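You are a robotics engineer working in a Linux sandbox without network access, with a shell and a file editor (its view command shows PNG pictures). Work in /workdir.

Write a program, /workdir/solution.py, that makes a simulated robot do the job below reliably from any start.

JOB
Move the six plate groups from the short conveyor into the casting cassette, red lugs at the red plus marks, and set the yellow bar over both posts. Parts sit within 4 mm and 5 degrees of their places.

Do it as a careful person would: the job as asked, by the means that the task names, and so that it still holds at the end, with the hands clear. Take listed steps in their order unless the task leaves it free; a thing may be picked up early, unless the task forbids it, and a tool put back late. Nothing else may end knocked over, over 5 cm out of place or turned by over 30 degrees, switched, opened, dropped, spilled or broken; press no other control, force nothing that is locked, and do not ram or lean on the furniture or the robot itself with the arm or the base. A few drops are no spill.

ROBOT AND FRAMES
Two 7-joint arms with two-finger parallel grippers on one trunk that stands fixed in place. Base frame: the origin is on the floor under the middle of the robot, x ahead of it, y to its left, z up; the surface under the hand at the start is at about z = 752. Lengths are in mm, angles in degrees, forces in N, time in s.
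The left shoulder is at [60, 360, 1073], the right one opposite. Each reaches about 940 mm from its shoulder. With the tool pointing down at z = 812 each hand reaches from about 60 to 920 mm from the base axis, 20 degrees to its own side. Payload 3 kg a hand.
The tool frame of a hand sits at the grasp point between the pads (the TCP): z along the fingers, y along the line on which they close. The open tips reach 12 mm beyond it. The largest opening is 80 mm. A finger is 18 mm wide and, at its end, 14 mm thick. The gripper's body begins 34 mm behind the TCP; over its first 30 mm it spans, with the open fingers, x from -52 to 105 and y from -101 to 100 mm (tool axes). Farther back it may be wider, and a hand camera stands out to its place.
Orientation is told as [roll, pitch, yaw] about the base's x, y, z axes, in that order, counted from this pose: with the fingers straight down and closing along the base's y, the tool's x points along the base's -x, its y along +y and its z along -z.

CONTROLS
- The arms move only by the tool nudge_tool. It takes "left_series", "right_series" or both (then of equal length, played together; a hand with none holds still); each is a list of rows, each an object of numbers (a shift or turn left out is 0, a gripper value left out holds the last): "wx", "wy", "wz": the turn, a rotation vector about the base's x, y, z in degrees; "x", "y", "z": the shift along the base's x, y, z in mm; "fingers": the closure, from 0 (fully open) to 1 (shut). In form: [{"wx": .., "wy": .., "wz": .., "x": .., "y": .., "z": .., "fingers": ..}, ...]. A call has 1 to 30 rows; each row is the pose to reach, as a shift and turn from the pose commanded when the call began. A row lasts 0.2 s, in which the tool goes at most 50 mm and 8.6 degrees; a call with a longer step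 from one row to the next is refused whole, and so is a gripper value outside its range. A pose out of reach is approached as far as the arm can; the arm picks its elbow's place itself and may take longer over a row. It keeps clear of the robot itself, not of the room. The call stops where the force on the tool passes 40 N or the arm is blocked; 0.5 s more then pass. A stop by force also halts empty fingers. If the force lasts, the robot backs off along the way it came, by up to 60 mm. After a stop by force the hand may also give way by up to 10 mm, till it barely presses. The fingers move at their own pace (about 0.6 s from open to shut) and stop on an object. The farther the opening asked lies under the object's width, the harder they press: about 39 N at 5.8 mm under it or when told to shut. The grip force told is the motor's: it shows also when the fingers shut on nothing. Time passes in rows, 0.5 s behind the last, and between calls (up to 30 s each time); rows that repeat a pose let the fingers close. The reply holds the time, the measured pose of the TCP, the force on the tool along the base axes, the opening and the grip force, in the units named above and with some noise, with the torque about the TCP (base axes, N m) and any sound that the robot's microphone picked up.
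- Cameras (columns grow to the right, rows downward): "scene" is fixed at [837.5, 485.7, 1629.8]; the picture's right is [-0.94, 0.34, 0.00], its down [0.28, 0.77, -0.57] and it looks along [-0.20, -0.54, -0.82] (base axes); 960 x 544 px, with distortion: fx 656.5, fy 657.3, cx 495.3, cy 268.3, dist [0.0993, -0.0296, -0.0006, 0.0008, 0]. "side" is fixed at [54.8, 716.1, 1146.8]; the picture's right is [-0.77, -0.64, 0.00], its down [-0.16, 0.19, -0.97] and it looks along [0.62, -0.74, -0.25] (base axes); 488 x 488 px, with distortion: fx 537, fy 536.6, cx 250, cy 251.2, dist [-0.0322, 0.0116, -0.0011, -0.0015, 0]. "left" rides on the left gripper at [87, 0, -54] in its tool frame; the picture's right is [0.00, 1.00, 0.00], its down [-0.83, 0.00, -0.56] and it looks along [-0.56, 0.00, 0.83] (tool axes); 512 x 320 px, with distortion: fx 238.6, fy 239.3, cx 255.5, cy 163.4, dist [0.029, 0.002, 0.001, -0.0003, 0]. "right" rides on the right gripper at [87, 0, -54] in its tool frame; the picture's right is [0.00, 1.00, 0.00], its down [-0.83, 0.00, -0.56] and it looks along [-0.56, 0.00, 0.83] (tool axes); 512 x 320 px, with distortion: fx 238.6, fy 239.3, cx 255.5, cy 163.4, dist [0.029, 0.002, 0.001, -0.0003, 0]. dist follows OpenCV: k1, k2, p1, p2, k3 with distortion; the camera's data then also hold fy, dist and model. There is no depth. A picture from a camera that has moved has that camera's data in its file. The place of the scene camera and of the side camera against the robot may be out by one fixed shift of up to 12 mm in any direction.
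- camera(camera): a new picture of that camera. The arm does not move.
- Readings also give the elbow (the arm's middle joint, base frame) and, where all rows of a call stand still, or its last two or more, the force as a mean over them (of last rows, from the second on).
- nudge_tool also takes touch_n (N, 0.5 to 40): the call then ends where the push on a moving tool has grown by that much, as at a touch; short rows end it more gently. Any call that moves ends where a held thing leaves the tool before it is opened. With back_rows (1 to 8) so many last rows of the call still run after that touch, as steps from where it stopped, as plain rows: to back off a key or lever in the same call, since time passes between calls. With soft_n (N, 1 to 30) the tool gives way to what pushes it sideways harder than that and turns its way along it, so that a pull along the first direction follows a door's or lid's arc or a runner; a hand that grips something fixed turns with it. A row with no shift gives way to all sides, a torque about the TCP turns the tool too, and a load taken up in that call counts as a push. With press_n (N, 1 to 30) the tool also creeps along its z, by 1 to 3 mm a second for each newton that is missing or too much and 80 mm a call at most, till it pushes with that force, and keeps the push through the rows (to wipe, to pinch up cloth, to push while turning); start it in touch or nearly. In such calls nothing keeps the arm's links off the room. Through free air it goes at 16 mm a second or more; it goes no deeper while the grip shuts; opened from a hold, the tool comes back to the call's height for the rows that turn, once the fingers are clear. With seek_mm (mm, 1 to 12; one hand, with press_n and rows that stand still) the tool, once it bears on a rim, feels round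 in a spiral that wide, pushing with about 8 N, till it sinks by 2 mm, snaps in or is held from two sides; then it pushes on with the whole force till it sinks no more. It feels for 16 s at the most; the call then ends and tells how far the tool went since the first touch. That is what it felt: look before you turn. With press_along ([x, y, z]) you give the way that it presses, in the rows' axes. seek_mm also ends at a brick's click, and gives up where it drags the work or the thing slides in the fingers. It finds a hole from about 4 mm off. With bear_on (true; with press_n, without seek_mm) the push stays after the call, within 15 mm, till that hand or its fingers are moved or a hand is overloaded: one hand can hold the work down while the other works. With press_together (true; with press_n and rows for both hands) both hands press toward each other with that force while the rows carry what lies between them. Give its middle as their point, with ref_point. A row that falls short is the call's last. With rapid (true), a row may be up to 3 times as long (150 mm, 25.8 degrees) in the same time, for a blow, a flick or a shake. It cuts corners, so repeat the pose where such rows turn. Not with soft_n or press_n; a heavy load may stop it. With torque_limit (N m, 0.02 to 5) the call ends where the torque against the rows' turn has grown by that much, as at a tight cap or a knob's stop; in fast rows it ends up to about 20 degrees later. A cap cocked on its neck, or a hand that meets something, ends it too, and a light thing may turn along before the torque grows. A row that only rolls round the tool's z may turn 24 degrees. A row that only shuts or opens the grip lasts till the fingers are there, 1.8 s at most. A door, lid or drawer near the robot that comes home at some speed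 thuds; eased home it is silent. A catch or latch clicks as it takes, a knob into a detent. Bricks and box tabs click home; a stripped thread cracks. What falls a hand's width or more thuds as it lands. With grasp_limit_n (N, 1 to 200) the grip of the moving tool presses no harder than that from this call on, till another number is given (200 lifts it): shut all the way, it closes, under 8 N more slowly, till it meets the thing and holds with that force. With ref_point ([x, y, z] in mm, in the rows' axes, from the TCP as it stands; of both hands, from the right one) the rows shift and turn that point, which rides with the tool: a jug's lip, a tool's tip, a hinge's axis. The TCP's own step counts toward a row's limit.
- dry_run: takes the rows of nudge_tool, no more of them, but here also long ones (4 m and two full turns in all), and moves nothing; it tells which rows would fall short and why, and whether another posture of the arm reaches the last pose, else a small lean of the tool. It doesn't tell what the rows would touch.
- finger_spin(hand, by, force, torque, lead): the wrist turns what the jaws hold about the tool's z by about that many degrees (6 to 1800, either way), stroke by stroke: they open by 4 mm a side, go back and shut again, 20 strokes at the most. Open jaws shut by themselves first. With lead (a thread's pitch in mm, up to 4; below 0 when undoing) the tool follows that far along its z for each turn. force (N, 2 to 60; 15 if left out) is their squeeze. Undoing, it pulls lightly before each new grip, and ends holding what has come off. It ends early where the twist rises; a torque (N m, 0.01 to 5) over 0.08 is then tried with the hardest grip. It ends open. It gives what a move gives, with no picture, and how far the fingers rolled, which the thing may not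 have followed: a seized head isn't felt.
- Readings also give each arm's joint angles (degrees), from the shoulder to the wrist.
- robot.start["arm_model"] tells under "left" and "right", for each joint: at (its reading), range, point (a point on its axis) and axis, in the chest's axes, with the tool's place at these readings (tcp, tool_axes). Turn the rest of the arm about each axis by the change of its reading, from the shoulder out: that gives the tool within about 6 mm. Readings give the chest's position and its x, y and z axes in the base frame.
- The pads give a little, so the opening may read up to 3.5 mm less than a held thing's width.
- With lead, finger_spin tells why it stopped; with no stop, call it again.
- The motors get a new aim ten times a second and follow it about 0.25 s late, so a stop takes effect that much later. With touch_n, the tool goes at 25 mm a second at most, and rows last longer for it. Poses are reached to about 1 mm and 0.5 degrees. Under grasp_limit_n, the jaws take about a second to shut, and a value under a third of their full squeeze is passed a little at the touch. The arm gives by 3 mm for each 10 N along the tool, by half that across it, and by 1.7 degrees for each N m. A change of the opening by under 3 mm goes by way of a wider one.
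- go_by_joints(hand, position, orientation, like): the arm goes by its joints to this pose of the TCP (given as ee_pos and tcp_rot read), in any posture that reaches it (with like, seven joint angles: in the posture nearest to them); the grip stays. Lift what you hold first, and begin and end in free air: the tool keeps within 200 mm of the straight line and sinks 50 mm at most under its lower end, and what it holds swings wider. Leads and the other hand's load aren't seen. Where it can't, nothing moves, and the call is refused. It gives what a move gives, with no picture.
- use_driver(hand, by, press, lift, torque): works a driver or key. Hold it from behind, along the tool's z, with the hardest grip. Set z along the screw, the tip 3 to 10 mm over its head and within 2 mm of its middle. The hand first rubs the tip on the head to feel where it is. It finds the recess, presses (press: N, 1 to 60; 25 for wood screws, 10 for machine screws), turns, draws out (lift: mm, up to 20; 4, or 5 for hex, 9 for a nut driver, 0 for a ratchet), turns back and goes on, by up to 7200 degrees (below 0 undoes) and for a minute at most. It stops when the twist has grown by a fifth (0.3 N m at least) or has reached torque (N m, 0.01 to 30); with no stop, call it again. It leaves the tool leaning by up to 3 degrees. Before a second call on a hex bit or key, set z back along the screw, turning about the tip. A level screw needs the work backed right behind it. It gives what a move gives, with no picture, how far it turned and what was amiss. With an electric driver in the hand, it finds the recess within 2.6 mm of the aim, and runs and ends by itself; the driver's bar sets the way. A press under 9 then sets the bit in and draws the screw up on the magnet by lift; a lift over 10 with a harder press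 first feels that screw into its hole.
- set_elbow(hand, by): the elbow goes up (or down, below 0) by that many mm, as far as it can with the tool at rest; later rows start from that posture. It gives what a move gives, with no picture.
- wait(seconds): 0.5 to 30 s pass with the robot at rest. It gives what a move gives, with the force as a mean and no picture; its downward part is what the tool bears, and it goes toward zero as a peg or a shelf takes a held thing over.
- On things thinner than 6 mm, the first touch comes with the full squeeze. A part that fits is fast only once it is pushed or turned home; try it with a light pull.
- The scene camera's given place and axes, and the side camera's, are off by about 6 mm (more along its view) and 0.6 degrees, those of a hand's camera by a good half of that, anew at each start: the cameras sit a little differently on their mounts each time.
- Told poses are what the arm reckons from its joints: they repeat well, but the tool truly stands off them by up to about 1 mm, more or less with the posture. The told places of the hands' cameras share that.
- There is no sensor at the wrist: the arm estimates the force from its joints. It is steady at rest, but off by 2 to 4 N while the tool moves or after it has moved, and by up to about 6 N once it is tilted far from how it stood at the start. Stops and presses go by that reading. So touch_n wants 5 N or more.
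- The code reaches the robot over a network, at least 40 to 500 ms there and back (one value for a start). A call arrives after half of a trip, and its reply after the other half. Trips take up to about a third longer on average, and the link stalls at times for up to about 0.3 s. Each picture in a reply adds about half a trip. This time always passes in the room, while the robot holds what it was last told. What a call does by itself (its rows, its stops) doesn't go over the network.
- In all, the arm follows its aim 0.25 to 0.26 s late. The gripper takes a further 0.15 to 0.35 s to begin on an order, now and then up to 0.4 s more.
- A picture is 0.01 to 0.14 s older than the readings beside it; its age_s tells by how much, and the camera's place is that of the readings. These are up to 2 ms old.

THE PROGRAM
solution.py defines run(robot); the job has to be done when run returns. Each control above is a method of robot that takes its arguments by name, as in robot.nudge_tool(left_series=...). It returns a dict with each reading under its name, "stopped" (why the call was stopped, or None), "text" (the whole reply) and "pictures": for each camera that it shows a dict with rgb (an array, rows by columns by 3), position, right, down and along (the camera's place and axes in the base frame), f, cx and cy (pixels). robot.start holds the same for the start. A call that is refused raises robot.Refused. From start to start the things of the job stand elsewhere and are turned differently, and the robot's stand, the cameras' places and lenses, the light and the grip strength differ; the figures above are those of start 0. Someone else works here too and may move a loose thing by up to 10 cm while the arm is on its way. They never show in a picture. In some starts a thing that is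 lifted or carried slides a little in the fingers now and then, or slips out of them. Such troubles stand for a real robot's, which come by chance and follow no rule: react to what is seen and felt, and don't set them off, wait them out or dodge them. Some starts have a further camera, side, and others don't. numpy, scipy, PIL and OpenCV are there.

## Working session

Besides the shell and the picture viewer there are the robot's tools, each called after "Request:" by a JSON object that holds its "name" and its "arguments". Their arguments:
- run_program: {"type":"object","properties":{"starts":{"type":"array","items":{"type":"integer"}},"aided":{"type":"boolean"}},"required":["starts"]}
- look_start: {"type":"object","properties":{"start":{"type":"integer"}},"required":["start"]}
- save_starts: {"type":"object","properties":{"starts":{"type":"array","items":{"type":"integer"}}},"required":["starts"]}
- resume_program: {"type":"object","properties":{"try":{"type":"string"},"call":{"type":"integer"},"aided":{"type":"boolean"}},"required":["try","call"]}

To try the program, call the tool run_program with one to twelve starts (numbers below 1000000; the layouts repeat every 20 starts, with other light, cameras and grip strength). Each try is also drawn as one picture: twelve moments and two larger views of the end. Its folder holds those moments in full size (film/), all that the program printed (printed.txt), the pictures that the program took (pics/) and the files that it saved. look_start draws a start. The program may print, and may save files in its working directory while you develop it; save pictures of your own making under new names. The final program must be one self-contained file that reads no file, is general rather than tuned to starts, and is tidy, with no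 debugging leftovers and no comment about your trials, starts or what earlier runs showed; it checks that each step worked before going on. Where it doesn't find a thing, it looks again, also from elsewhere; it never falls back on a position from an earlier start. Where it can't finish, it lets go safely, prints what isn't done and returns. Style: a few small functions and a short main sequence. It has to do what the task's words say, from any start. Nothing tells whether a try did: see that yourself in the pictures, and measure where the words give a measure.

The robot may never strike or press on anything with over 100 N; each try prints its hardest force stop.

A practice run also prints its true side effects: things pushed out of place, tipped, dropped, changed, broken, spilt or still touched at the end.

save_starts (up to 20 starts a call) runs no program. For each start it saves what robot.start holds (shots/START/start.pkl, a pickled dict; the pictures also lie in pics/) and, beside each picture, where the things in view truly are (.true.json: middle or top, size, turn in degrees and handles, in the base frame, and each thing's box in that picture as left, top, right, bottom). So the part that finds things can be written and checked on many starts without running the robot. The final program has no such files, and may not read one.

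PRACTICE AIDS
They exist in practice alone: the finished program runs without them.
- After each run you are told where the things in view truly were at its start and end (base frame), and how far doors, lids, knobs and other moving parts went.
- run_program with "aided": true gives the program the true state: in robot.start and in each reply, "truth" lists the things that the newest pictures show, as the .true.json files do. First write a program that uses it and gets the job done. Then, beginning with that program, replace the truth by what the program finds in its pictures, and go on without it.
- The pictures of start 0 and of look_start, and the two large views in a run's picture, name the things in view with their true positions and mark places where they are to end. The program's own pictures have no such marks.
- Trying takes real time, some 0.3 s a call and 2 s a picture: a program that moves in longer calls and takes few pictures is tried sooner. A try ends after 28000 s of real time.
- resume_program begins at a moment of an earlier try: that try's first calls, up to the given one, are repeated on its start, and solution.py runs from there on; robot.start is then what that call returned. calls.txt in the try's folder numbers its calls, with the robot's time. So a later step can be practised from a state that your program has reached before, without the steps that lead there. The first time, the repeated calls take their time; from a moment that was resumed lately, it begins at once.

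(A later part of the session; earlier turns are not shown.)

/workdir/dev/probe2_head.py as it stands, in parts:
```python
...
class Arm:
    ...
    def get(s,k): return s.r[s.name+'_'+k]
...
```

View /workdir/dbg/m.png

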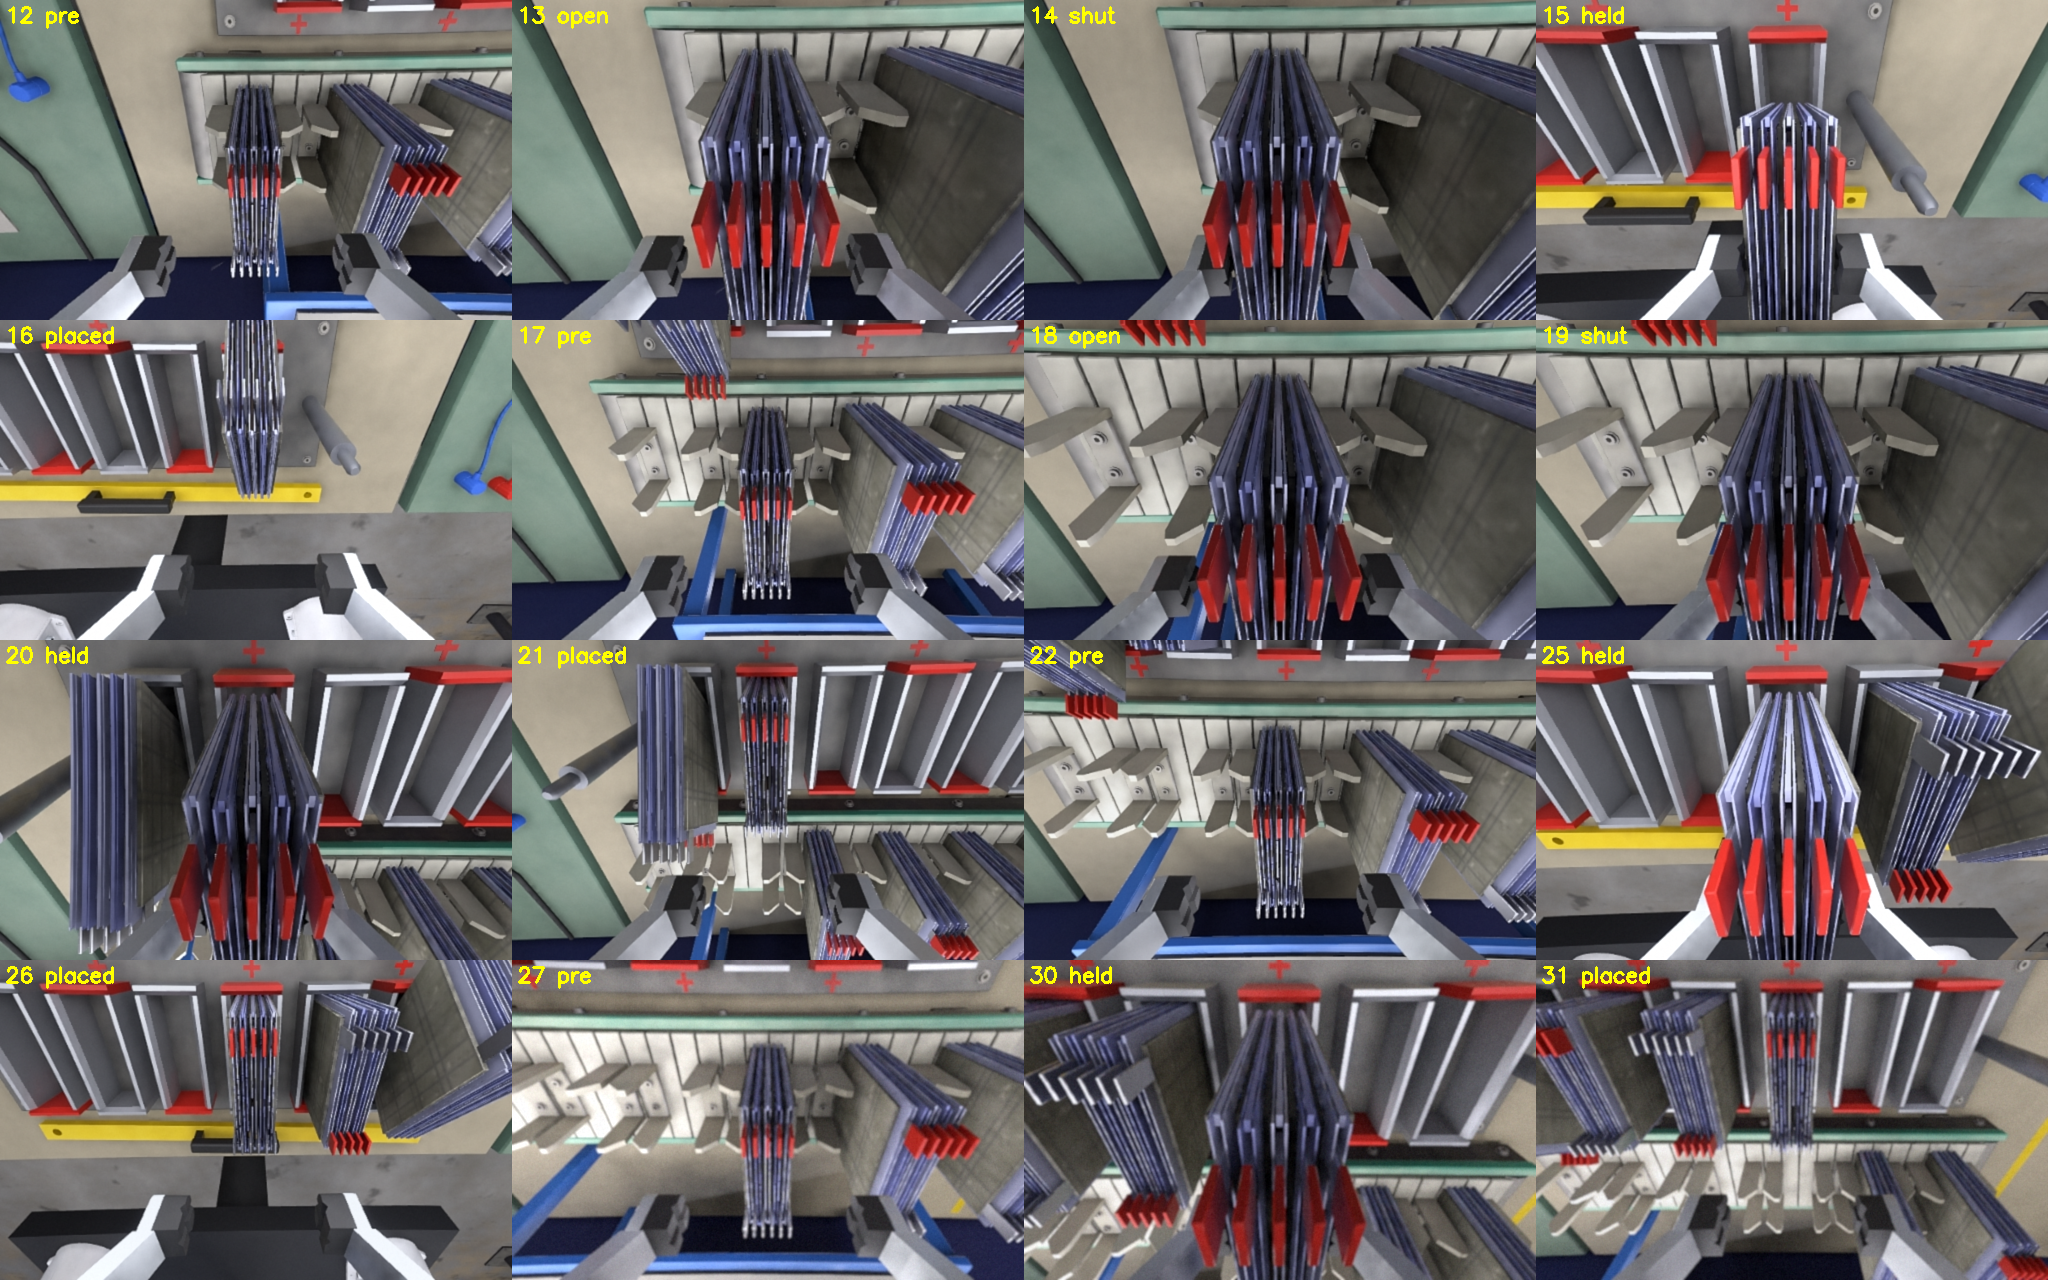

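```bash
cd /workdir; python - <<'E'
import pickle
L=pickle.load(open('runs/006_start0/log.pkl','rb'))
for i in (12,13,14,15,16,20,21,25,26):
    e=L[i]; print(i,e['tag'],e['pose'].round(1))
    for t in e['truth']:
        if 'group' in t['name']: print('    ',t['centre'],t['yaw'],t['tilt'],t.get('foot_top_z'))
E
head -60 runs/006_start0/printed.txt | cut -c1-220; ls runs/006_start0
```

```text
12 pre [ 7.202e+02 -2.500e+02  9.998e+02  2.000e-01 -1.000e-01  2.000e-01]
     [765.0, 250.0, 873.0] 0.0 0 [798.0, 949.0]
     [765.0, 150.0, 873.0] 0.0 0 [798.0, 949.0]
     [765.0, 50.0, 873.0] 0.0 0 [798.0, 949.0]
     [762.0, -49.0, 873.0] 1.0 0 [798.0, 949.0]
     [765.0, -150.0, 873.0] 0.0 0 [798.0, 949.0]
     [765.0, -250.0, 873.0] 0.0 0 [798.0, 949.0]
13 open [ 7.654e+02 -2.497e+02  9.265e+02  2.000e-01 -1.000e-01  2.000e-01]
     [765.0, 250.0, 873.0] 0.0 0 [798.0, 949.0]
     [765.0, 150.0, 873.0] 0.0 0 [798.0, 949.0]
     [765.0, 50.0, 873.0] 0.0 0 [798.0, 949.0]
     [762.0, -49.0, 873.0] 1.0 0 [798.0, 949.0]
     [765.0, -150.0, 873.0] 0.0 0 [798.0, 949.0]
     [765.0, -250.0, 873.0] 0.0 0 [798.0, 949.0]
14 shut [ 7.653e+02 -2.496e+02  9.267e+02  2.000e-01 -1.000e-01  2.000e-01]
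     [765.0, 250.0, 873.0] 0.0 0 [798.0, 949.0]
     [765.0, 150.0, 873.0] 0.0 0 [798.0, 949.0]
     [765.0, 50.0, 873.0] 0.0 0 [798.0, 949.0]
     [762.0, -49.0, 873.0] 1.0 0 [798.0, 949.0]
     [765.0, -150.0, 873.0] 0.0 0 [798.0, 949.0]
     [765.0, -250.0, 873.0] 0.0 0 [798.0, 949.0]
15 held [ 5.751e+02 -2.000e+02  9.434e+02  1.000e-01  0.000e+00  1.798e+02]
     [765.0, 250.0, 873.0] 0.0 0 [798.0, 949.0]
     [765.0, 150.0, 873.0] 0.0 0 [798.0, 949.0]
     [765.0, 50.0, 873.0] 0.0 0 [798.0, 949.0]
     [762.0, -49.0, 873.0] 1.0 0 [798.0, 949.0]
     [765.0, -150.0, 873.0] 0.0 0 [798.0, 949.0]
     [558.0, -200.0, 891.0] 180.0 18 [800.0, 981.0]
16 placed [ 5.7500e+02 -1.9990e+02  1.0002e+03  0.0000e+00 -1.0000e-01  1.7980e+02]
     [765.0, 250.0, 873.0] 0.0 0 [798.0, 949.0]
     [765.0, 150.0, 873.0] 0.0 0 [798.0, 949.0]
     [765.0, 50.0, 873.0] 0.0 0 [798.0, 949.0]
     [762.0, -49.0, 873.0] 1.0 0 [798.0, 949.0]
     [765.0, -150.0, 873.0] 0.0 0 [798.0, 949.0]
     [596.0, -200.0, 844.0] -179.0 55 [752.0, 935.0]
20 held [ 5.739e+02 -1.200e+02  9.371e+02 -1.000e-01  3.000e-01  3.000e-01]
     [765.0, 250.0, 873.0] 0.0 0 [798.0, 949.0]
     [765.0, 150.0, 873.0] 0.0 0 [798.0, 949.0]
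     [765.0, 50.0, 873.0] 0.0 0 [798.0, 949.0]
     [762.0, -49.0, 873.0] 1.0 0 [798.0, 949.0]
     [575.0, -120.0, 891.0] 0.0 0 [815.0, 966.0]
     [596.0, -200.0, 844.0] -179.0 55 [752.0, 935.0]
21 placed [ 5.7390e+02 -1.2020e+02  1.0003e+03 -2.0000e-01  3.0000e-01  1.0000e-01]
     [765.0, 250.0, 873.0] 0.0 0 [798.0, 949.0]
     [765.0, 150.0, 873.0] 0.0 0 [798.0, 949.0]
     [765.0, 50.0, 873.0] 0.0 0 [798.0, 949.0]
     [762.0, -49.0, 873.0] 1.0 0 [798.0, 949.0]
     [576.0, -121.0, 827.0] 0.0 0 [752.0, 903.0]
     [596.0, -200.0, 844.0] -179.0 55 [752.0, 935.0]
25 held [ 5.750e+02 -4.030e+01  9.366e+02  5.000e-01  0.000e+00  1.801e+02]
     [765.0, 250.0, 873.0] 0.0 0 [798.0, 949.0]
     [765.0, 150.0, 873.0] 0.0 0 [798.0, 949.0]
     [765.0, 50.0, 873.0] 0.0 0 [798.0, 949.0]
     [575.0, -41.0, 890.0] -180.0 1 [814.0, 966.0]
     [576.0, -121.0, 827.0] 0.0 0 [752.0, 903.0]
     [596.0, -200.0, 844.0] -179.0 55 [752.0, 935.0]
26 placed [ 5.748e+02 -4.030e+01  9.998e+02  3.000e-01  3.000e-01  1.801e+02]
     [765.0, 250.0, 873.0] 0.0 0 [798.0, 949.0]
     [765.0, 150.0, 873.0] 0.0 0 [798.0, 949.0]
     [765.0, 50.0, 873.0] 0.0 0 [798.0, 949.0]
     [576.0, -41.0, 827.0] -180.0 0 [752.0, 903.0]
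     [576.0, -121.0, 827.0] 0.0 0 [752.0, 903.0]
     [596.0, -200.0, 844.0] -179.0 55 [752.0, 935.0]
      truth ('red-', (765.0, 250.0, 873.0), 0.0, 0)
      truth ('red-', (765.0, 150.0, 873.0), 0.0, 0)
      truth ('red-', (765.0, 50.0, 873.0), 0.0, 0)
      truth ('red-', (762.0, -49.0, 873.0), 1.0, 0)
      truth ('red-', (765.0, -150.0, 873.0), 0.0, 0)
      truth ('red-', (765.0, -250.0, 873.0), 0.0, 0)
      truth ('hold', (440.0, -13.0, 766.0), -92.0, 0)
cassette 575.0 0.0
left [430.0, 170.0, 1270.0, 0.0, 10.0, 0.0] err [-0.2, -0.5, 0.2, -0.1, -0.2, 0.1] F [-0.8, 2.2, -0.9] M [-0.12, -0.13, 0.04] gap 79.9 0.1 j4,7 [107.5, 22.0] t 2.9  
right [430.0, -170.0, 1270.0, 0.0, 10.0, 0.0] err [-0.2, -0.1, 0.6, -0.1, 0.0, 0.0] F [0.7, 1.5, 0.3] M [-0.19, 0.16, 0.01] gap 79.9 0.0 j4,7 [107.3, 22.2] t 5.9  
right [400.0, -520.0, 1180.0, 0.0, 0.0, 0.0] err [-0.3, 0.0, -0.2, -0.1, 0.2, 0.2] F [1.0, 1.2, 0.6] M [-0.13, 0.22, 0.11] gap 79.9 0.1 j4,7 [134.5, -15.2] t 10.9  
left [560.0, 60.0, 1150.0, 0.0, 20.0, 0.0] err [-0.3, -0.3, 0.0, 0.1, -0.1, 0.1] F [-1.3, 1.9, -1.6] M [-0.15, 0.07, 0.11] gap 79.9 0.0 j4,7 [83.2, 30.4] t 13.3  
left [500.0, 60.0, 1000.0, 0.0, 0.0, 0.0] err [0.1, 0.0, -0.2, -0.1, 0.2, 0.0] F [-1.2, 1.1, -0.3] M [-0.12, -0.17, 0.11] gap 79.9 0.2 j4,7 [126.8, 34.7] t 16.1  
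left [665.0, 60.0, 1030.0, 0.0, 15.0, 0.0] err [-0.4, 0.0, -0.5, 0.0, 0.0, 0.0] F [-1.1, 2.1, -0.7] M [-0.04, -0.04, 0.22] gap 79.9 0.1 j4,7 [73.1, 27.4] t 19.0  
left [575.0, 150.0, 1050.0, 0.0, 0.0, -90.0] err [0.3, 0.2, -0.4, 0.0, 0.2, -0.1] F [-0.1, 1.2, -0.4] M [-0.03, -0.19, 0.04] gap 79.9 0.1 j4,7 [118.4, -66.8] t 23.6  
left [650.0, 60.0, 1010.0, 0.0, 0.0, -180.0] err [0.0, 0.1, -0.2, -0.3, 0.0, 0.1] F [-2.3, 2.5, -1.2] M [-0.25, -0.26, -0.03] gap 79.9 0.0 j4,7 [95.9, -144.3] t 27.9  
left [400.0, 520.0, 1180.0, 0.0, 0.0, 0.0] err [-0.2, 0.1, -0.3, 0.1, -0.1, 0.0] F [0.1, 1.5, 0.1] M [-0.15, 0.1, -0.04] gap 79.9 0.0 j4,7 [134.9, -31.1] t 35.2  
right [560.0, -60.0, 1150.0, 0.0, 20.0, 0.0] err [-0.2, 0.2, -0.3, 0.0, -0.1, 0.0] F [-0.1, 1.3, -0.6] M [-0.15, 0.08, 0.12] gap 79.9 0.1 j4,7 [83.2, 29.4] t 38.9  
right [500.0, -60.0, 1000.0, 0.0, 0.0, 0.0] err [0.2, 0.0, 0.3, 0.0, 0.1, -0.2] F [0.9, 1.4, 1.6] M [-0.02, 0.2, 0.03] gap 79.9 0.1 j4,7 [126.8, 34.9] t 41.9  
right [665.0, -60.0, 1030.0, 0.0, 15.0, 0.0] err [0.2, 0.0, -0.4, 0.0, 0.0, 0.3] F [0.5, 0.9, -0.2] M [-0.19, 0.17, 0.1] gap 79.9 0.2 j4,7 [72.9, 26.0] t 44.8  
right [575.0, -150.0, 1050.0, 0.0, 0.0, 90.0] err [0.3, -0.2, 0.4, -0.3, 0.0, -0.2] F [1.9, 2.7, 0.6] M [-0.17, 0.21, -0.06] gap 79.9 0.1 j4,7 [118.6, -66.8] t 49.4  
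right [650.0, -60.0, 1010.0, 0.0, 0.0, 180.0] err [0.4, 0.3, -0.4, 0.0, 0.0, -0.1] F [0.4, 0.4, 0.7] M [0.06, 0.08, 0.05] gap 79.9 0.1 j4,7 [96.1, -145.7] t 53.6  
right [720.0, -250.0, 1000.0, 0.0, 0.0, 0.0] err [0.2, 0.0, -0.2, 0.2, -0.1, 0.2] F [1.0, 0.0, -0.1] M [0.1, 0.12, 0.07] gap 70.0 0.1 j4,7 [95.2, 7.4] t 60.1  
right [765.0, -250.0, 926.5, 0.0, 0.0, 0.0] err [0.4, 0.3, 0.0, 0.2, -0.1, 0.2] F [1.1, -0.1, 1.2] M [-0.05, 0.15, 0.05] gap 70.0 0.2 j4,7 [85.2, 6.3] t 63.0  
right [765.0, -250.0, 926.5, 0.0, 0.0, 0.0] err [0.3, 0.4, 0.2, 0.2, -0.1, 0.2] F [1.8, -1.3, 0.6] M [0.06, -0.04, -0.03] gap 38.0 39.3 j4,7 [85.2, 6.4] t 65.6  
right [575.0, -250.0, 1053.5, 0.0, 0.0, 0.0] err [0.0, -0.6, -0.6, 0.0, 0.4, 0.3] F [0.4, 0.5, -10.7] M [-0.08, 0.41, 0.04] gap 38.0 38.3 j4,7 [124.0, 11.8] t 69.9  
      truth ('red-', (592.0, -251.0, 1000.0), 0.0, 18)
right [575.0, -200.0, 1053.5, 0.0, 0.0, 180.0] err [0.0, 0.2, -0.2, 0.2, 0.0, -0.2] F [0.7, 1.8, -11.4] M [-0.05, -0.12, 0.03] gap 38.0 38.6 j4,7 [121.7, -162.3] t 75.7  
      truth ('red-', (558.0, -200.0, 1001.0), 180.0, 18)
right [575.0, -200.0, 943.5, 0.0, 0.0, 180.0] err [0.1, 0.0, -0.1, 0.1, 0.0, -0.2] F [0.7, 1.4, -10.7] M [-0.1, 0.02, 0.03] gap 38.0 39.0 j4,7 [128.3, -162.7] t 77.9  
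      truth ('red-', (558.0, -200.0, 890.0), 180.0, 18)
      truth ('red-', (558.0, -200.0, 891.0), 180.0, 18)
right [575.0, -200.0, 877.5, 0.0, 0.0, 180.0] err [1.3, 0.0, 40.9, 0.1, -0.2, -0.2] F [1.4, -0.1, -9.9] M [-0.06, -0.19, 0.07] gap 38.0 39.1 j4,7 [128.6, -163.0] t 81.2 stopped in row 9 (right hand): the force on the too
      truth ('red-', (559.0, -200.0, 866.0), 180.0, 18)
right [576.3, -200.0, 918.4, 0.1, -0.2, 179.8] err [-0.9, 0.4, 0.2, -0.1, 0.1, 0.0] F [0.6, 0.5, 0.2] M [0.04, 0.1, 0.01] gap 53.8 0.0 j4,7 [128.9, -162.9] t 83.5  
      truth ('red-', (596.0, -200.0, 844.0), -179.0, 55)
right [576.3, -200.0, 1000.0, 0.1, -0.2, 179.8] err [-1.3, 0.1, 0.2, -0.1, 0.1, 0.0] F [1.5, 0.6, -0.6] M [-0.09, 0.32, -0.08] gap 53.8 0.2 j4,7 [125.4, -162.6] t 85.4  
right [720.0, -150.0, 1000.0, 0.0, 0.0, 0.0] err [-1.2, 0.7, 0.0, 0.0, 0.3, 0.2] F [0.9, 0.8, 0.6] M [-0.05, 0.1, 0.01] gap 70.0 0.0 j4,7 [88.1, 11.8] t 91.8  
right [765.0, -150.0, 920.0, 0.0, 0.0, 0.0] err [-1.2, -0.3, -0.1, 0.0, 0.3, 0.3] F [-0.9, 1.7, 1.3] M [-0.33, 0.03, -0.01] gap 70.0 0.1 j4,7 [77.6, 10.0] t 94.6  
right [765.0, -150.0, 920.0, 0.0, 0.0, 0.0] err [-1.3, 0.2, 0.1, 0.0, 0.2, 0.2] F [-0.1, 1.3, 0.8] M [-0.2, 0.37, -0.02] gap 38.0 38.4 j4,7 [77.7, 10.1] t 97.7  
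right [575.0, -150.0, 1047.0, 0.0, 0.0, 0.0] err [-1.2, 0.0, -0.1, -0.1, 0.3, 0.3] F [1.0, 2.6, -11.5] M [-0.21, 0.2, -0.04] gap 38.0 38.8 j4,7 [118.7, 21.1] t 101.9  
      truth ('red-', (575.0, -150.0, 1000.0), 0.0, 0)
right [575.0, -120.0, 937.0, 0.0, 0.0, 0.0] err [-1.1, 0.0, 0.1, -0.1, 0.3, 0.3] F [0.0, 1.1, -12.0] M [-0.1, 0.2, 0.01] gap 38.0 39.0 j4,7 [122.4, 21.1] t 104.7  
      truth ('red-', (575.0, -120.0, 891.0), 0.0, 0)
right [575.0, -120.0, 871.0, 0.0, 0.0, 0.0] err [-0.7, 0.6, 5.3, -0.4, 0.0, 0.2] F [0.8, 1.5, -9.4] M [-0.08, 0.25, 0.09] gap 38.0 39.0 j4,7 [123.4, 18.9] t 109.5 stopped in row 16 (right hand): the force on the tool cha
      truth ('red-', (576.0, -120.0, 830.0), 0.0, 0)
right [574.3, -119.4, 876.3, -0.4, 0.0, 0.2] err [-0.4, -0.3, 0.2, 0.1, 0.5, 0.0] F [0.9, 0.7, 0.5] M [-0.07, 0.23, 0.11] gap 54.1 0.0 j4,7 [123.2, 18.5] t 111.2  
      truth ('red-', (576.0, -121.0, 827.0), 0.0, 0)
right [574.3, -119.4, 1000.0, -0.4, 0.0, 0.2] err [-0.4, -0.8, 0.3, 0.2, 0.3, -0.1] F [0.1, 0.9, 0.3] M [-0.04, 0.07, 0.04] gap 54.1 0.1 j4,7 [119.4, 22.8] t 113.3  
right [717.0, -49.8, 1000.0, 0.0, 0.0, 1.0] err [-0.7, -0.7, -0.1, 0.4, 0.4, 0.2] F [1.0, -0.4, 0.2] M [0.0, 0.19, 0.03] gap 70.0 0.1 j4,7 [76.7, 19.0] t 116.2  
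right [762.0, -49.0, 920.0, 0.0, 0.0, 1.0] err [-0.4, -1.4, -0.3, 0.5, 0.4, 0.1] F [1.0, 0.0, 0.8] M [0.05, 0.22, 0.01] gap 70.0 0.0 j4,7 [64.0, 17.7] t 119.0  
right [762.0, -49.0, 920.0, 0.0, 0.0, 1.0] err [-0.5, -0.5, 0.4, 0.3, 0.3, 0.2] F [1.1, 1.3, 0.7] M [-0.11, 0.2, -0.01] gap 38.0 39.2 j4,7 [63.8, 17.8] t 121.5  
      truth ('red-', (762.0, -50.0, 874.0), 1.0, 0)
right [575.0, -49.0, 1047.0, 0.0, 0.0, 1.0] err [-0.3, -0.4, -0.8, 0.5, 0.4, 0.1] F [0.8, -0.5, -11.2] M [0.08, 0.2, 0.18] gap 38.0 39.4 j4,7 [108.9, 27.3] t 125.6  
      truth ('red-', (575.0, -49.0, 1000.0), 1.0, 0)
right [575.0, -40.0, 1047.0, 0.0, 0.0, 180.0] err [-0.5, -0.8, -0.3, 0.5, 0.0, -0.4] F [0.4, 0.5, -11.9] M [-0.02, 0.11, 0.05] gap 38.0 39.0 j4,7 [107.6, -147.2] t 131.3  
      truth ('red-', (574.0, -41.0, 1000.0), 180.0, 1)
right [575.0, -40.0, 937.0, 0.0, 0.0, 180.0] err [0.0, -0.3, -0.4, 0.5, 0.0, 0.1] F [0.6, 2.0, -10.3] M [-0.19, 0.19, 0.09] gap 38.0 39.0 j4,7 [113.8, -148.4] t 133.5  
      truth ('red-', (575.0, -41.0, 890.0), -180.0, 1)
right [575.0, -40.0, 871.0, 0.0, 0.0, 180.0] err [-0.1, -0.3, 3.3, 0.3, 0.3, 0.1] F [-1.2, 1.0, -9.8] M [-0.14, 0.03, 0.0] gap 38.0 39.4 j4,7 [115.3, -148.2] t 138.5 stopped in row 17 (right hand): the force on the tool 
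calls.txt
film
film.png
log.pkl
pics
printed.txt
solution.py
```

```bash
cd /workdir; cat > dev/probe4.py <<'E'
import pickle, numpy as np
from scipy.spatial.transform import Rotation as Rot
LOG=[]; TXT=[]; STATE={}
def rot(p): return Rot.from_euler('xyz', p[3:], degrees=True)
def things(r): return [t for t in r.get('truth',[]) if 'plate group' in t['name'] or 'hold-down' in t['name']]
class Arm:
    def __init__(s, robot, name):
        s.robot,s.name,s.r=robot,name,robot.start; s.side=1 if name=='left' else -1
        s.aim=np.zeros(6); s.aim=s.pose(); s.held=None
    def get(s,k): return s.r[s.name+'_'+k]
    def pose(s):
        p=np.r_[s.get('ee_pos'),s.get('tcp_rot')]; p[5]=s.aim[5]+(p[5]-s.aim[5]+180)%360-180; return p
    def send(s,poses,fingers=None,**kw):
        rows=[dict(zip(('x','y','z','wx','wy','wz'),map(float,np.r_[p[:3]-s.aim[:3],(rot(p)*rot(s.aim).inv()).as_rotvec(degrees=True)]))) for p in poses]
        if fingers is not None: rows[0]['fingers']=fingers
        s.r=s.robot.nudge_tool(**{s.name+'_series':rows},**kw); s.aim=poses[-1].copy()
        err=s.pose()-s.aim
        extra={k:v for k,v in s.r.items() if not k.startswith(('left_','right_','chest','stop')) and k not in('text','time_s','stopped','truth','pictures') and 'allow' not in k}
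        TXT.append(f"{s.r['time_s']} {s.name} {s.aim.round(1).tolist()} err {err.round(1).tolist()} F {s.get('contact_force')} gap {s.get('finger_gap')} {s.get('finger_force')} {(s.r['stopped'] or '')[:90]} {extra or ''}")
        if extra or (s.r['stopped'] and 'as much as' not in s.r['stopped']): print(TXT[-1])
        for t in things(s.r):
            key=(t['name'][:4],tuple(t['centre']),t['yaw'],t['tilt'])
            if key not in STATE: STATE[key]=1; TXT.append('      truth '+str(key))
        if s.held:
            p=s.pose(); t=min([t for t in things(s.r) if s.held[0] in t['name']],key=lambda t:np.linalg.norm(np.subtract(t['centre'],p[:3]-(0,0,40))))
            rel=np.r_[rot(p).inv().apply(np.subtract(t['centre'],p[:3])),t['tilt']]
            if s.held[1] is None or np.abs(rel-s.held[1]).max()>1.9:
                if s.held[1] is not None: print('INHAND',s.held[0],s.r['time_s'],'since',round(s.r['time_s']-s.held[2],1),s.held[1].round(1),'->',rel.round(1),'at',p.round(0).tolist(),'grip',s.get('finger_force'))
                s.held[1]=rel
        if s.r['stopped']: s.aim=s.pose()
        return not s.r['stopped']
    def move(s,*goals,step=45,gap=None,**kw):
        legs=[];a=s.aim
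        for g in goals:
            g=np.array(g,float); L=max(np.linalg.norm(g[:3]-a[:3])/step,np.abs(g[3:]-a[3:]).sum()/8.2,1)
            w=np.convolve(np.ones(int(np.ceil(L))),np.ones(3)); legs.append([a+(g-a)*f for f in np.cumsum(w)/w.sum()]); a=g
        rows=[]
        f=None if gap is None else 1-gap/80
        for leg in legs:
            if rows and len(rows)+len(leg)>29:
                if not s.send(rows,f,**kw): return False
                rows=[]
            rows+=leg
            while len(rows)>29:
                if not s.send(rows[:20],f,**kw): return False
                rows=rows[20:]
        return s.send(rows+rows[-1:],f,**kw)
    def grip(s,gap,what=None,**kw):
        s.held=None; ok=s.send([s.aim]*3,1-gap/80,**kw)
        if what:
            p=s.pose(); t=min([t for t in things(s.r) if what in t['name']],key=lambda t:np.linalg.norm(np.subtract(t['centre'],p[:3]-(0,0,40))))
            s.held=[what,np.r_[rot(p).inv().apply(np.subtract(t['centre'],p[:3])),t['tilt']],s.r['time_s']]
        return ok
    def snap(s,tag,cam=None):
        r=s.robot.camera(camera=cam or s.name)
        LOG.append(dict(tag=tag,cam=cam or s.name,pic=r['pictures'][cam or s.name],truth=r.get('truth'),pose=s.pose(),gap=s.get('finger_gap'),hand=s.name))
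def wrap(a,lo): return (a-lo)%360+lo
def job(robot):
    A={n:Arm(robot,n) for n in('left','right')}
    for a in A.values(): a.move((430,170*a.side,1270,0,10,0))
    for a in A.values(): a.snap('survey')
    T=LOG[-1]['truth']+LOG[-2]['truth']
    G=sorted({tuple(t['centre']):t for t in T if 'plate group' in t['name']}.values(),key=lambda t:t['centre'][1])
    cx=np.median([g['centre'][0] for g in G])-190; cy=np.median([g['centre'][1]-100*(i-2.5) for i,g in enumerate(G)])
    print('cassette',cx,cy,len(G)); LOG[0]['cassette']=(cx,cy)
    def park(a): a.move(np.r_[a.aim[:2],max(a.aim[2],1100),a.aim[3:]],(400,520*a.side,1180,0,0,0))
    def near(a,name,p): return min([t for t in a.r['truth'] if name in t['name']],key=lambda t:np.linalg.norm(np.subtract(t['centre'],p)))
    def overview(tag):
        for a in A.values(): a.move(np.r_[a.aim[:2],max(a.aim[2],1100),a.aim[3:]],(cx-10,cy+160*a.side,1260,0,12,0))
        for a in A.values(): a.snap(tag)
    overview('over')
    park(A['right'])
    for a in A.values():
        s=a.side
        for dx,dy,z,p,yaw in ((-75,80,1020,0,0),(80,80,1040,15,0),(0,150,1050,0,-90),(75,80,1020,0,-180)):
            a.move((cx+dx,cy+dy*s,z,0,p,yaw*s)); a.snap('calib')
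        if s==1: park(a)
    cur=A['right']
    def bar(a): return near(a,'hold-down',(0,0,0))
    b=bar(cur)
    a=A['left' if (b['centre'][1]+cy)>0 else 'right']
    if a is not cur: park(cur); cur=a
    def take_bar(a,tag):
        for k in range(3):
            b=bar(a); x,y,z=b['centre']; yaw=wrap(b['yaw'],-180)%180-(180 if a.side==1 else 0)
            a.move(np.r_[a.aim[:2],max(a.aim[2],1050),a.aim[3:]],(x+10,y,1080,0,20,0),gap=44); a.snap(tag+'look')
            a.move((x,y,1000,0,0,yaw),gap=44); a.snap(tag+'pre')
            if bar(a)['centre']==b['centre']: break
            print('MOVED bar',b['centre'],b['yaw'],bar(a)['centre'],bar(a)['yaw'],a.r['time_s'])
        if tag=='bar' and cx-x<165: print('bar too near',cx-x); return None
        a.move((x,y,784,0,0,yaw),step=25)
        a.grip(0,'hold-down'); a.snap(tag+'shut')
        return x,y,yaw
    x,y,yaw=take_bar(a,'shift')
    a.move((x,y,790,0,0,yaw),(cx-169,y,790,0,0,-90*a.side),step=15); a.move((cx-169,y,780,0,0,-90*a.side),step=3,touch_n=7)
    a.grip(44); a.move(np.r_[a.aim[:2],1050,a.aim[3:]])
    print('bar at',bar(a)['centre'],bar(a)['yaw'],bar(a)['tilt'])
    n=0
    for i,g in sorted(enumerate(G),key=lambda e:abs(e[1]['yaw'])<45):
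        a=A['left' if g['centre'][1]>-20 else 'right']
        if a is not cur: park(cur); cur=a
        h=121; n+=1
        x,y,z=g['centre']; yaw=g['yaw']
        for attempt in range(2):
            for k in range(3):
                yaw=-a.side*wrap(-a.side*yaw,-100); d=np.array([np.cos(np.radians(yaw)),np.sin(np.radians(yaw))])
                a.move((x-45*d[0],y-45*d[1],1000,0,0,yaw),gap=60)
                g=near(a,'plate group',(x,y,z))
                moved=np.linalg.norm(np.subtract(g['centre'],(x,y,z)))
                x,y,z=g['centre']; yaw=g['yaw']
                if moved<3: break
                print('MOVED',g['centre'],g['yaw'],moved,a.r['time_s']); a.snap('moved')
            if n in(1,4): a.snap('pre')
            yaw=-a.side*wrap(-a.side*yaw,-100)
            a.move((x,y,z-75+h,0,0,yaw),step=25)
            a.grip(0,'group')
            if n in(1,4): a.snap('shut')
            px,py=cx,cy+80*(i-2.5); pyaw=0 if i%2 else -180*a.side
            ok=a.move((x-20*d[0]*d[0],y,798+h+72,0,0,yaw),step=30) and a.move((cx+90,y,928+h,0,0,yaw),step=30) and a.move((px,py,928+h,0,0,yaw),step=30) and a.move((px,py,928+h,0,0,pyaw)) and a.move((px,py,825+h,0,0,pyaw),step=30)
            g=near(a,'plate group',a.aim[:3]-(0,0,50))
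            if ok and a.get('finger_gap')>30: break
            a.held=None
            a.move(np.r_[a.aim[:2],1100,a.aim[3:]],gap=60); a.snap('lost'); overview('lostover'); park(A['left' if a.side<0 else 'right'])
            g=near(a,'plate group',g['centre'])
            print('LOST',n,g['centre'],g['yaw'],g['tilt'])
            if g['tilt']>5: return
            x,y,z=g['centre']; yaw=g['yaw']
        else: return
        slid=g['tilt']>1 or np.abs(np.subtract(g['centre'],(px,py,825+75.5))).max()>2.5
        if slid: print('SLID',g['centre'],g['tilt'],(px,py,900.5))
        if slid or n in(1,4): a.snap('held')
        a.move((px,py,882 if i in(0,5) else 746+h,0,0,pyaw),step=5,touch_n=9)
        z0=a.aim[2]
        a.grip(50); a.move(np.r_[a.aim[:2],1000,a.aim[3:]])
        if n in(1,4): a.snap('placed')
        g=near(a,'plate group',(px,py,827))
        if np.abs(np.subtract(g['centre'],(px,py,827))).max()>2.5 or g['tilt']>1: print('BADPLACE',i,z0,g['centre'],g['tilt']); overview('badover'); return
    overview('full')
    b=bar(a)
    a=A['left' if (b['centre'][1]+cy)>0 else 'right']
    park(A['left' if a.side<0 else 'right'])
    r=take_bar(a,'bar')
    if r is None: return
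    x,y,yaw=r
    fy=-90*a.side
    ok=a.move((x,y,880,0,0,yaw),step=25) and a.move((x,y,975,0,0,yaw),step=25) and a.move((cx,cy,975,0,0,fy),(cx,cy,968,0,0,fy),step=25); a.snap('barheld')
    if not ok: print('LOST bar',bar(a)); a.held=None; overview('lostover'); return
    a.move((cx,cy,926,0,0,fy),step=3,touch_n=7)
    a.grip(44); a.move((cx,cy,1050,0,0,fy)); overview('end'); print('end',bar(a)['centre'],bar(a)['yaw'],bar(a)['tilt'],'grip',max(float(l.split('gap ')[1].split()[1]) for l in TXT if 'gap ' in l),a.r['time_s'])
def run(robot):
    try: job(robot)
    finally: pickle.dump(LOG,open('log.pkl','wb')); open('trace.txt','w').write('\n'.join(TXT))
E
cp dev/probe4.py solution.py
```

```text
(no output)
```

Request:
{"name": "run_program", "arguments": {"starts": [4,8,9,10,11,12], "aided": true}}

```text
start 4: the program ran to its end; ended at 95 s after 54 calls; force stops 0; side effects: none; picture: runs/008_start4/film.png
truly, at the start (base frame, mm): red-tipped plate group middle [721.0, 99.0, 873.0], turned 0.0 degrees; red-tipped plate group middle [715.0, 0.0, 873.0], turned 0.0 degrees; red-tipped plate group middle [715.0, -100.0, 873.0], turned 0.0 degrees; red-tipped plate group middle [715.0, -200.0, 873.0], turned 0.0 degrees; red-tipped plate group middle [715.0, -300.0, 873.0], turned 0.0 degrees; red-tipped plate group middle [715.0, -400.0, 873.0], turned 0.0 degrees; hold-down bar middle [378.0, -173.0, 766.0], turned -87.0 degrees; push-in vent plug middle [430.0, 483.0, 758.0], turned -90.0 degrees; cell link middle [525.0, 545.0, 751.0], turned 0.0 degrees; motorcycle battery case middle [565.0, 720.0, 797.0], turned -90.0 degrees; cell link middle [525.0, 495.0, 751.0], turned 0.0 degrees; cell link middle [525.0, 445.0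, 751.0], turned 0.0 degrees; cell link middle [525.0, 395.0, 751.0], turned 0.0 degrees; cell link middle [525.0, 345.0, 751.0], turned 0.0 degrees; motorcycle battery cover middle [645.0, 445.0, 753.0], turned -90.0 degrees
truly, at the end (base frame, mm): red-tipped plate group middle [721.0, 99.0, 873.0], turned 0.0 degrees; red-tipped plate group middle [715.0, 0.0, 873.0], turned 0.0 degrees; red-tipped plate group middle [715.0, -100.0, 873.0], turned 0.0 degrees; red-tipped plate group middle [715.0, -200.0, 873.0], turned 0.0 degrees; red-tipped plate group middle [715.0, -300.0, 873.0], turned 0.0 degrees; red-tipped plate group middle [534.0, -350.0, 850.0], turned 0.0 degrees; hold-down bar middle [356.0, -172.0, 766.0], turned -90.0 degrees; push-in vent plug middle [430.0, 483.0, 758.0], turned -90.0 degrees; cell link middle [525.0, 545.0, 751.0], turned 0.0 degrees; cell link middle [525.0, 495.0, 751.0], turned 0.0 degrees
cassette 525.0 -150.0 6
bar at [356.0, -172.0, 766.0] -90.0 0
81.4 right [525.0, -350.0, 1049.0, 0.0, 0.0, 0.0] err [-0.5, -0.1, -0.3, 0.0, 0.1, 0.0] F [0.6, -0.6, 0.0] gap 28.1 0.1  {'heard': 'thud'}
INHAND group 81.4 since 5.9 [  0.8   0.9 -45.8   0. ] -> [ 9.800e+00  1.000e-01 -1.987e+02  9.000e+00] at [524.0, -350.0, 1049.0, 0.0, 0.0, 0.0] grip 0.1
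82.4 right [525.0, -350.0, 1049.0, 0.0, 0.0, 180.0] err [-0.9, -0.2, -0.3, -0.1, 0.2, -177.5] F [0.5, 0.1, -0.7] gap 0.0 18.1 stopped in row 3 (right hand): the held thing left the tool; the commanded pose is now the 
LOST 1 [534.0, -350.0, 850.0] 0.0 9

start 8: the program ran to its end; ended at 274 s after 136 calls; force stops 2, the hardest at 40 N; side effects: none; picture: runs/008_start8/film.png
truly, at the start (base frame, mm): red-tipped plate group middle [665.0, 200.0, 873.0], turned 0.0 degrees; red-tipped plate group middle [665.0, 100.0, 873.0], turned 0.0 degrees; red-tipped plate group middle [665.0, 0.0, 873.0], turned 0.0 degrees; red-tipped plate group middle [665.0, -100.0, 873.0], turned 0.0 degrees; red-tipped plate group middle [665.0, -200.0, 873.0], turned 0.0 degrees; red-tipped plate group middle [665.0, -300.0, 873.0], turned 0.0 degrees; hold-down bar middle [321.0, -49.0, 766.0], turned -86.0 degrees; leaflet middle [882.0, -61.0, 1073.0], turned -90.0 degrees
truly, at the end (base frame, mm): red-tipped plate group middle [475.0, 150.0, 827.0], turned 0.0 degrees; red-tipped plate group middle [474.0, 70.0, 827.0], turned 180.0 degrees; red-tipped plate group middle [476.0, -9.0, 827.0], turned 0.0 degrees; red-tipped plate group middle [476.0, -89.0, 827.0], turned -180.0 degrees; red-tipped plate group middle [476.0, -170.0, 827.0], turned 0.0 degrees; red-tipped plate group middle [475.0, -249.0, 827.0], turned -180.0 degrees; hold-down bar middle [475.0, -50.0, 914.0], turned -90.0 degrees
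cassette 475.0 -50.0 6
bar at [306.0, -49.0, 766.0] -90.0 0
92.6 right [475.0, -250.0, 882.0, 0.0, 0.0, 180.0] err [0.8, 0.3, -2.1, 0.1, 0.0, 0.0] F [0.1, -1.1, -0.3] gap 38.2 1.2 stopped in row 1 (right hand): the force on the tool passed its limit at 40 N (the reading 
226.4 left [475.0, 150.0, 882.0, 0.0, 0.0, 0.0] err [0.6, 0.1, -2.0, 0.0, 0.0, -0.1] F [1.0, 2.5, 1.8] gap 37.9 1.1 stopped in row 1 (left hand): the force on the tool passed its limit at 40 N (the readings 
end [475.0, -50.0, 914.0] -90.0 0 grip 39.5 273.8

start 9: the program ran to its end; ended at 278 s after 136 calls; force stops 1, the hardest at 40 N; side effects: none; picture: runs/008_start9/film.png
truly, at the start (base frame, mm): red-tipped plate group middle [665.0, 150.0, 873.0], turned 0.0 degrees; red-tipped plate group middle [668.0, 49.0, 873.0], turned 3.0 degrees; red-tipped plate group middle [665.0, -50.0, 873.0], turned 0.0 degrees; red-tipped plate group middle [665.0, -150.0, 873.0], turned 0.0 degrees; red-tipped plate group middle [665.0, -250.0, 873.0], turned 0.0 degrees; red-tipped plate group middle [665.0, -350.0, 873.0], turned 0.0 degrees; hold-down bar middle [345.0, -39.0, 766.0], turned -89.0 degrees; leaflet middle [876.0, -100.0, 1073.0], turned -90.0 degrees
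truly, at the end (base frame, mm): red-tipped plate group middle [665.0, 150.0, 873.0], turned 0.0 degrees; red-tipped plate group middle [669.0, 49.0, 873.0], turned 3.0 degrees; red-tipped plate group middle [485.0, 20.0, 847.0], turned -179.0 degrees; red-tipped plate group middle [476.0, -140.0, 827.0], turned 180.0 degrees; red-tipped plate group middle [475.0, -220.0, 827.0], turned 0.0 degrees; red-tipped plate group middle [474.0, -301.0, 827.0], turned -179.0 degrees; hold-down bar middle [306.0, -38.0, 766.0], turned -90.0 degrees
cassette 475.0 -100.0 6
bar at [306.0, -38.0, 766.0] -90.0 0
162.8 right [645.0, -50.0, 991.0, 0.0, 0.0, 0.0] err [-0.6, -0.1, 0.1, -0.2, 0.3, 0.0] F [0.1, 0.3, -1.1] gap 0.0 17.9 stopped in row 6 (right hand): the held thing left the tool; the commanded pose is now the 
INHAND group 162.8 since 2.2 [  0.5   0.2 -46.2   0. ] -> [  14.2   -0.5 -118.     0. ] at [644.0, -50.0, 991.0, -0.0, 0.0, 0.0] grip 17.9
168.1 left [465.0, 60.0, 1260.0, 0.0, 12.0, 0.0] err [-8.4, 58.8, -10.1, 0.1, -1.9, -0.1] F [-0.1, 0.7, -0.1] gap 80.0 0.0  {'left hand out of reach, approached as far as the arm can': 'row 14 (row 14: the arm would meet the other arm; short by 17.0 mm and 0.0 degrees)'}
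LOST 4 [658.0, -51.0, 873.0] 0.0 0
209.3 left [668.0, 49.0, 919.0, 0.0, 0.0, 3.0] err [-35.1, 56.6, 42.2, 0.0, -1.3, -0.2] F [0.1, 0.2, 3.6] gap 60.1 0.0 stopped in row 4 (left hand): the force on the tool passed its limit at 40 N (the readings 
INHAND group 212.9 since 1.8 [ 32.1  43.  -88.6   0. ] -> [  21.5   -0.6 -117.5    0. ] at [648.0, 48.0, 990.0, 0.0, 0.0, 3.0] grip 17.2
INHAND group 214.9 since 3.8 [  21.5   -0.6 -117.5    0. ] -> [ 104.2   -5.  -175.8    0. ] at [565.0, 49.0, 1049.0, 0.0, 0.0, 3.0] grip 16.8
INHAND group 216.9 since 5.8 [ 104.2   -5.  -175.8    0. ] -> [  -1.9  -80.1 -222.     0. ] at [474.0, 20.0, 1049.0, 0.0, 0.0, 3.0] grip 16.7
INHAND group 222.8 since 11.7 [  -1.9  -80.1 -222.     0. ] -> [  -1.2   79.9 -221.7    0. ] at [475.0, 20.0, 1049.0, -0.0, 0.0, -180.0] grip 16.5
INHAND group 224.8 since 13.7 [  -1.2   79.9 -221.7    0. ] -> [  -1.5   79.4 -119.     0. ] at [475.0, 19.0, 946.0, -0.0, 0.0, -180.0] grip 16.4
LOST 5 [476.0, -60.0, 827.0] 0.0 0
INHAND group 248.8 since 2.0 [  0.4   0.  -46.    0. ] -> [  2.3  -0.6 -45.7   2. ] at [456.0, -60.0, 991.0, 0.0, 0.0, -0.0] grip 29.7
SLID [472.0, 20.0, 900.0] 2 (np.float64(475.0), np.float64(20.0), 900.5)
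BADPLACE 4 920.4 [485.0, 20.0, 847.0] 29

start 10: the program ran to its end; ended at 286 s after 137 calls; force stops 1, the hardest at 40 N; side effects: none; picture: runs/008_start10/film.png
truly, at the start (base frame, mm): red-tipped plate group middle [665.0, 300.0, 873.0], turned 0.0 degrees; red-tipped plate group middle [665.0, 200.0, 873.0], turned 0.0 degrees; red-tipped plate group middle [665.0, 100.0, 873.0], turned 0.0 degrees; red-tipped plate group middle [665.0, 0.0, 873.0], turned 0.0 degrees; red-tipped plate group middle [665.0, -100.0, 873.0], turned 0.0 degrees; red-tipped plate group middle [665.0, -200.0, 873.0], turned 0.0 degrees; hold-down bar middle [342.0, -18.0, 766.0], turned -89.0 degrees; leaflet middle [879.0, 43.0, 1073.0], turned -91.0 degrees; blue connector middle [625.0, -470.0, 756.0], turned 180.0 degrees
truly, at the end (base frame, mm): red-tipped plate group middle [475.0, 250.0, 827.0], turned 0.0 degrees; red-tipped plate group middle [475.0, 170.0, 827.0], turned -179.0 degrees; red-tipped plate group middle [476.0, 90.0, 827.0], turned 0.0 degrees; red-tipped plate group middle [476.0, 10.0, 827.0], turned -180.0 degrees; red-tipped plate group middle [475.0, -70.0, 827.0], turned 0.0 degrees; red-tipped plate group middle [475.0, -151.0, 827.0], turned -180.0 degrees; hold-down bar middle [475.0, 51.0, 914.0], turned -90.0 degrees
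cassette 475.0 50.0 6
bar at [307.0, -18.0, 766.0] -90.0 0
237.8 left [475.0, 250.0, 882.0, 0.0, 0.0, 0.0] err [1.4, 0.5, -1.8, 0.0, 0.1, 0.0] F [-0.9, 1.6, 3.4] gap 38.1 0.8 stopped in row 1 (left hand): the force on the tool passed its limit at 40 N (the readings 
end [475.0, 51.0, 914.0] -90.0 0 grip 36.8 282.0

start 11: the program ran to its end; ended at 270 s after 133 calls; force stops 1, the hardest at 40 N; side effects: none; picture: runs/008_start11/film.png
truly, at the start (base frame, mm): red-tipped plate group middle [615.0, 150.0, 873.0], turned 0.0 degrees; red-tipped plate group middle [615.0, 50.0, 873.0], turned 0.0 degrees; red-tipped plate group middle [611.0, -48.0, 873.0], turned 1.0 degrees; red-tipped plate group middle [615.0, -150.0, 873.0], turned 0.0 degrees; red-tipped plate group middle [615.0, -250.0, 873.0], turned 0.0 degrees; red-tipped plate group middle [615.0, -350.0, 873.0], turned 0.0 degrees; hold-down bar middle [288.0, -110.0, 766.0], turned -90.0 degrees; leaflet middle [825.0, -98.0, 1073.0], turned -89.0 degrees; red connector middle [295.0, -675.0, 756.0], turned 0.0 degrees; blue connector middle [305.0, -620.0, 756.0], turned 0.0 degrees; red lead middle [430.0, -677.0, 749.0]; blue lead middle [440.0, -622.0, 749.0]; red connector middle [565.0, -675.0, 756.0], turned 180.0 degrees; blue connector middle [575.0, -620.0, 756.0], turned 180.0 degrees; cell link middle [425.0, 395.0, 751.0], turned 0.0 degrees
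truly, at the end (base frame, mm): red-tipped plate group middle [415.0, 98.0, 847.0], turned 0.0 degrees; red-tipped plate group middle [425.0, 20.0, 827.0], turned -180.0 degrees; red-tipped plate group middle [426.0, -60.0, 827.0], turned 0.0 degrees; red-tipped plate group middle [426.0, -140.0, 827.0], turned -180.0 degrees; red-tipped plate group middle [425.0, -220.0, 827.0], turned 0.0 degrees; red-tipped plate group middle [424.0, -302.0, 827.0], turned -180.0 degrees; hold-down bar middle [256.0, -110.0, 766.0], turned -90.0 degrees
cassette 425.0 -100.0 6
bar at [256.0, -110.0, 766.0] -90.0 0
231.7 left [425.0, 100.0, 946.0, 0.0, 0.0, 0.0] err [-1.0, 0.0, 0.0, 0.0, 0.2, -0.2] F [0.8, -0.8, 0.1] gap 0.0 25.2 stopped in row 7 (left hand): the held thing left the tool; the commanded pose is now the  {'heard': 'thud'}
INHAND group 231.7 since 10.0 [  1.6   0.3 -45.1   0. ] -> [   1.4    0.  -119.     0. ] at [424.0, 100.0, 946.0, 0.0, 0.0, -0.0] grip 25.2
LOST 6 [425.0, 100.0, 827.0] 0.0 0
247.8 left [425.0, 100.0, 873.0, 0.0, 0.0, 0.0] err [-1.6, -0.2, 6.4, 0.2, 0.1, 0.4] F [2.1, -0.3, -1.1] gap 60.5 0.1 stopped in row 9 (left hand): the force on the tool passed its limit at 40 N (the readings 
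INHAND group 251.4 since 2.0 [  1.8  -0.4 -51.4   0. ] -> [  4.2  -0.1 -51.7   3. ] at [405.0, 100.0, 991.0, -0.0, 0.0, -0.0] grip 34.3
SLID [430.0, 100.0, 894.0] 3 (np.float64(425.0), np.float64(100.0), 900.5)
BADPLACE 5 926.8 [415.0, 98.0, 847.0] 29

start 12: the program ran to its end; ended at 303 s after 138 calls; force stops 0; side effects: none; picture: runs/008_start12/film.png
truly, at the start (base frame, mm): red-tipped plate group middle [765.0, 100.0, 873.0], turned 0.0 degrees; red-tipped plate group middle [765.0, 0.0, 873.0], turned 0.0 degrees; red-tipped plate group middle [768.0, -92.0, 873.0], turned -87.0 degrees; red-tipped plate group middle [765.0, -200.0, 873.0], turned 0.0 degrees; red-tipped plate group middle [765.0, -300.0, 873.0], turned 0.0 degrees; red-tipped plate group middle [767.0, -412.0, 873.0], turned -88.0 degrees; hold-down bar middle [442.0, -184.0, 766.0], turned -91.0 degrees; cell link middle [575.0, 345.0, 751.0], turned 0.0 degrees
truly, at the end (base frame, mm): red-tipped plate group middle [575.0, 50.0, 827.0], turned 0.0 degrees; red-tipped plate group middle [574.0, -30.0, 827.0], turned -180.0 degrees; red-tipped plate group middle [575.0, -110.0, 827.0], turned 0.0 degrees; red-tipped plate group middle [575.0, -190.0, 827.0], turned -180.0 degrees; red-tipped plate group middle [575.0, -270.0, 827.0], turned 0.0 degrees; red-tipped plate group middle [576.0, -351.0, 827.0], turned -180.0 degrees; hold-down bar middle [576.0, -150.0, 914.0], turned -90.0 degrees
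cassette 575.0 -150.0 6
bar at [406.0, -184.0, 766.0] -90.0 0
end [576.0, -150.0, 914.0] -90.0 0 grip 33.6 302.2
```

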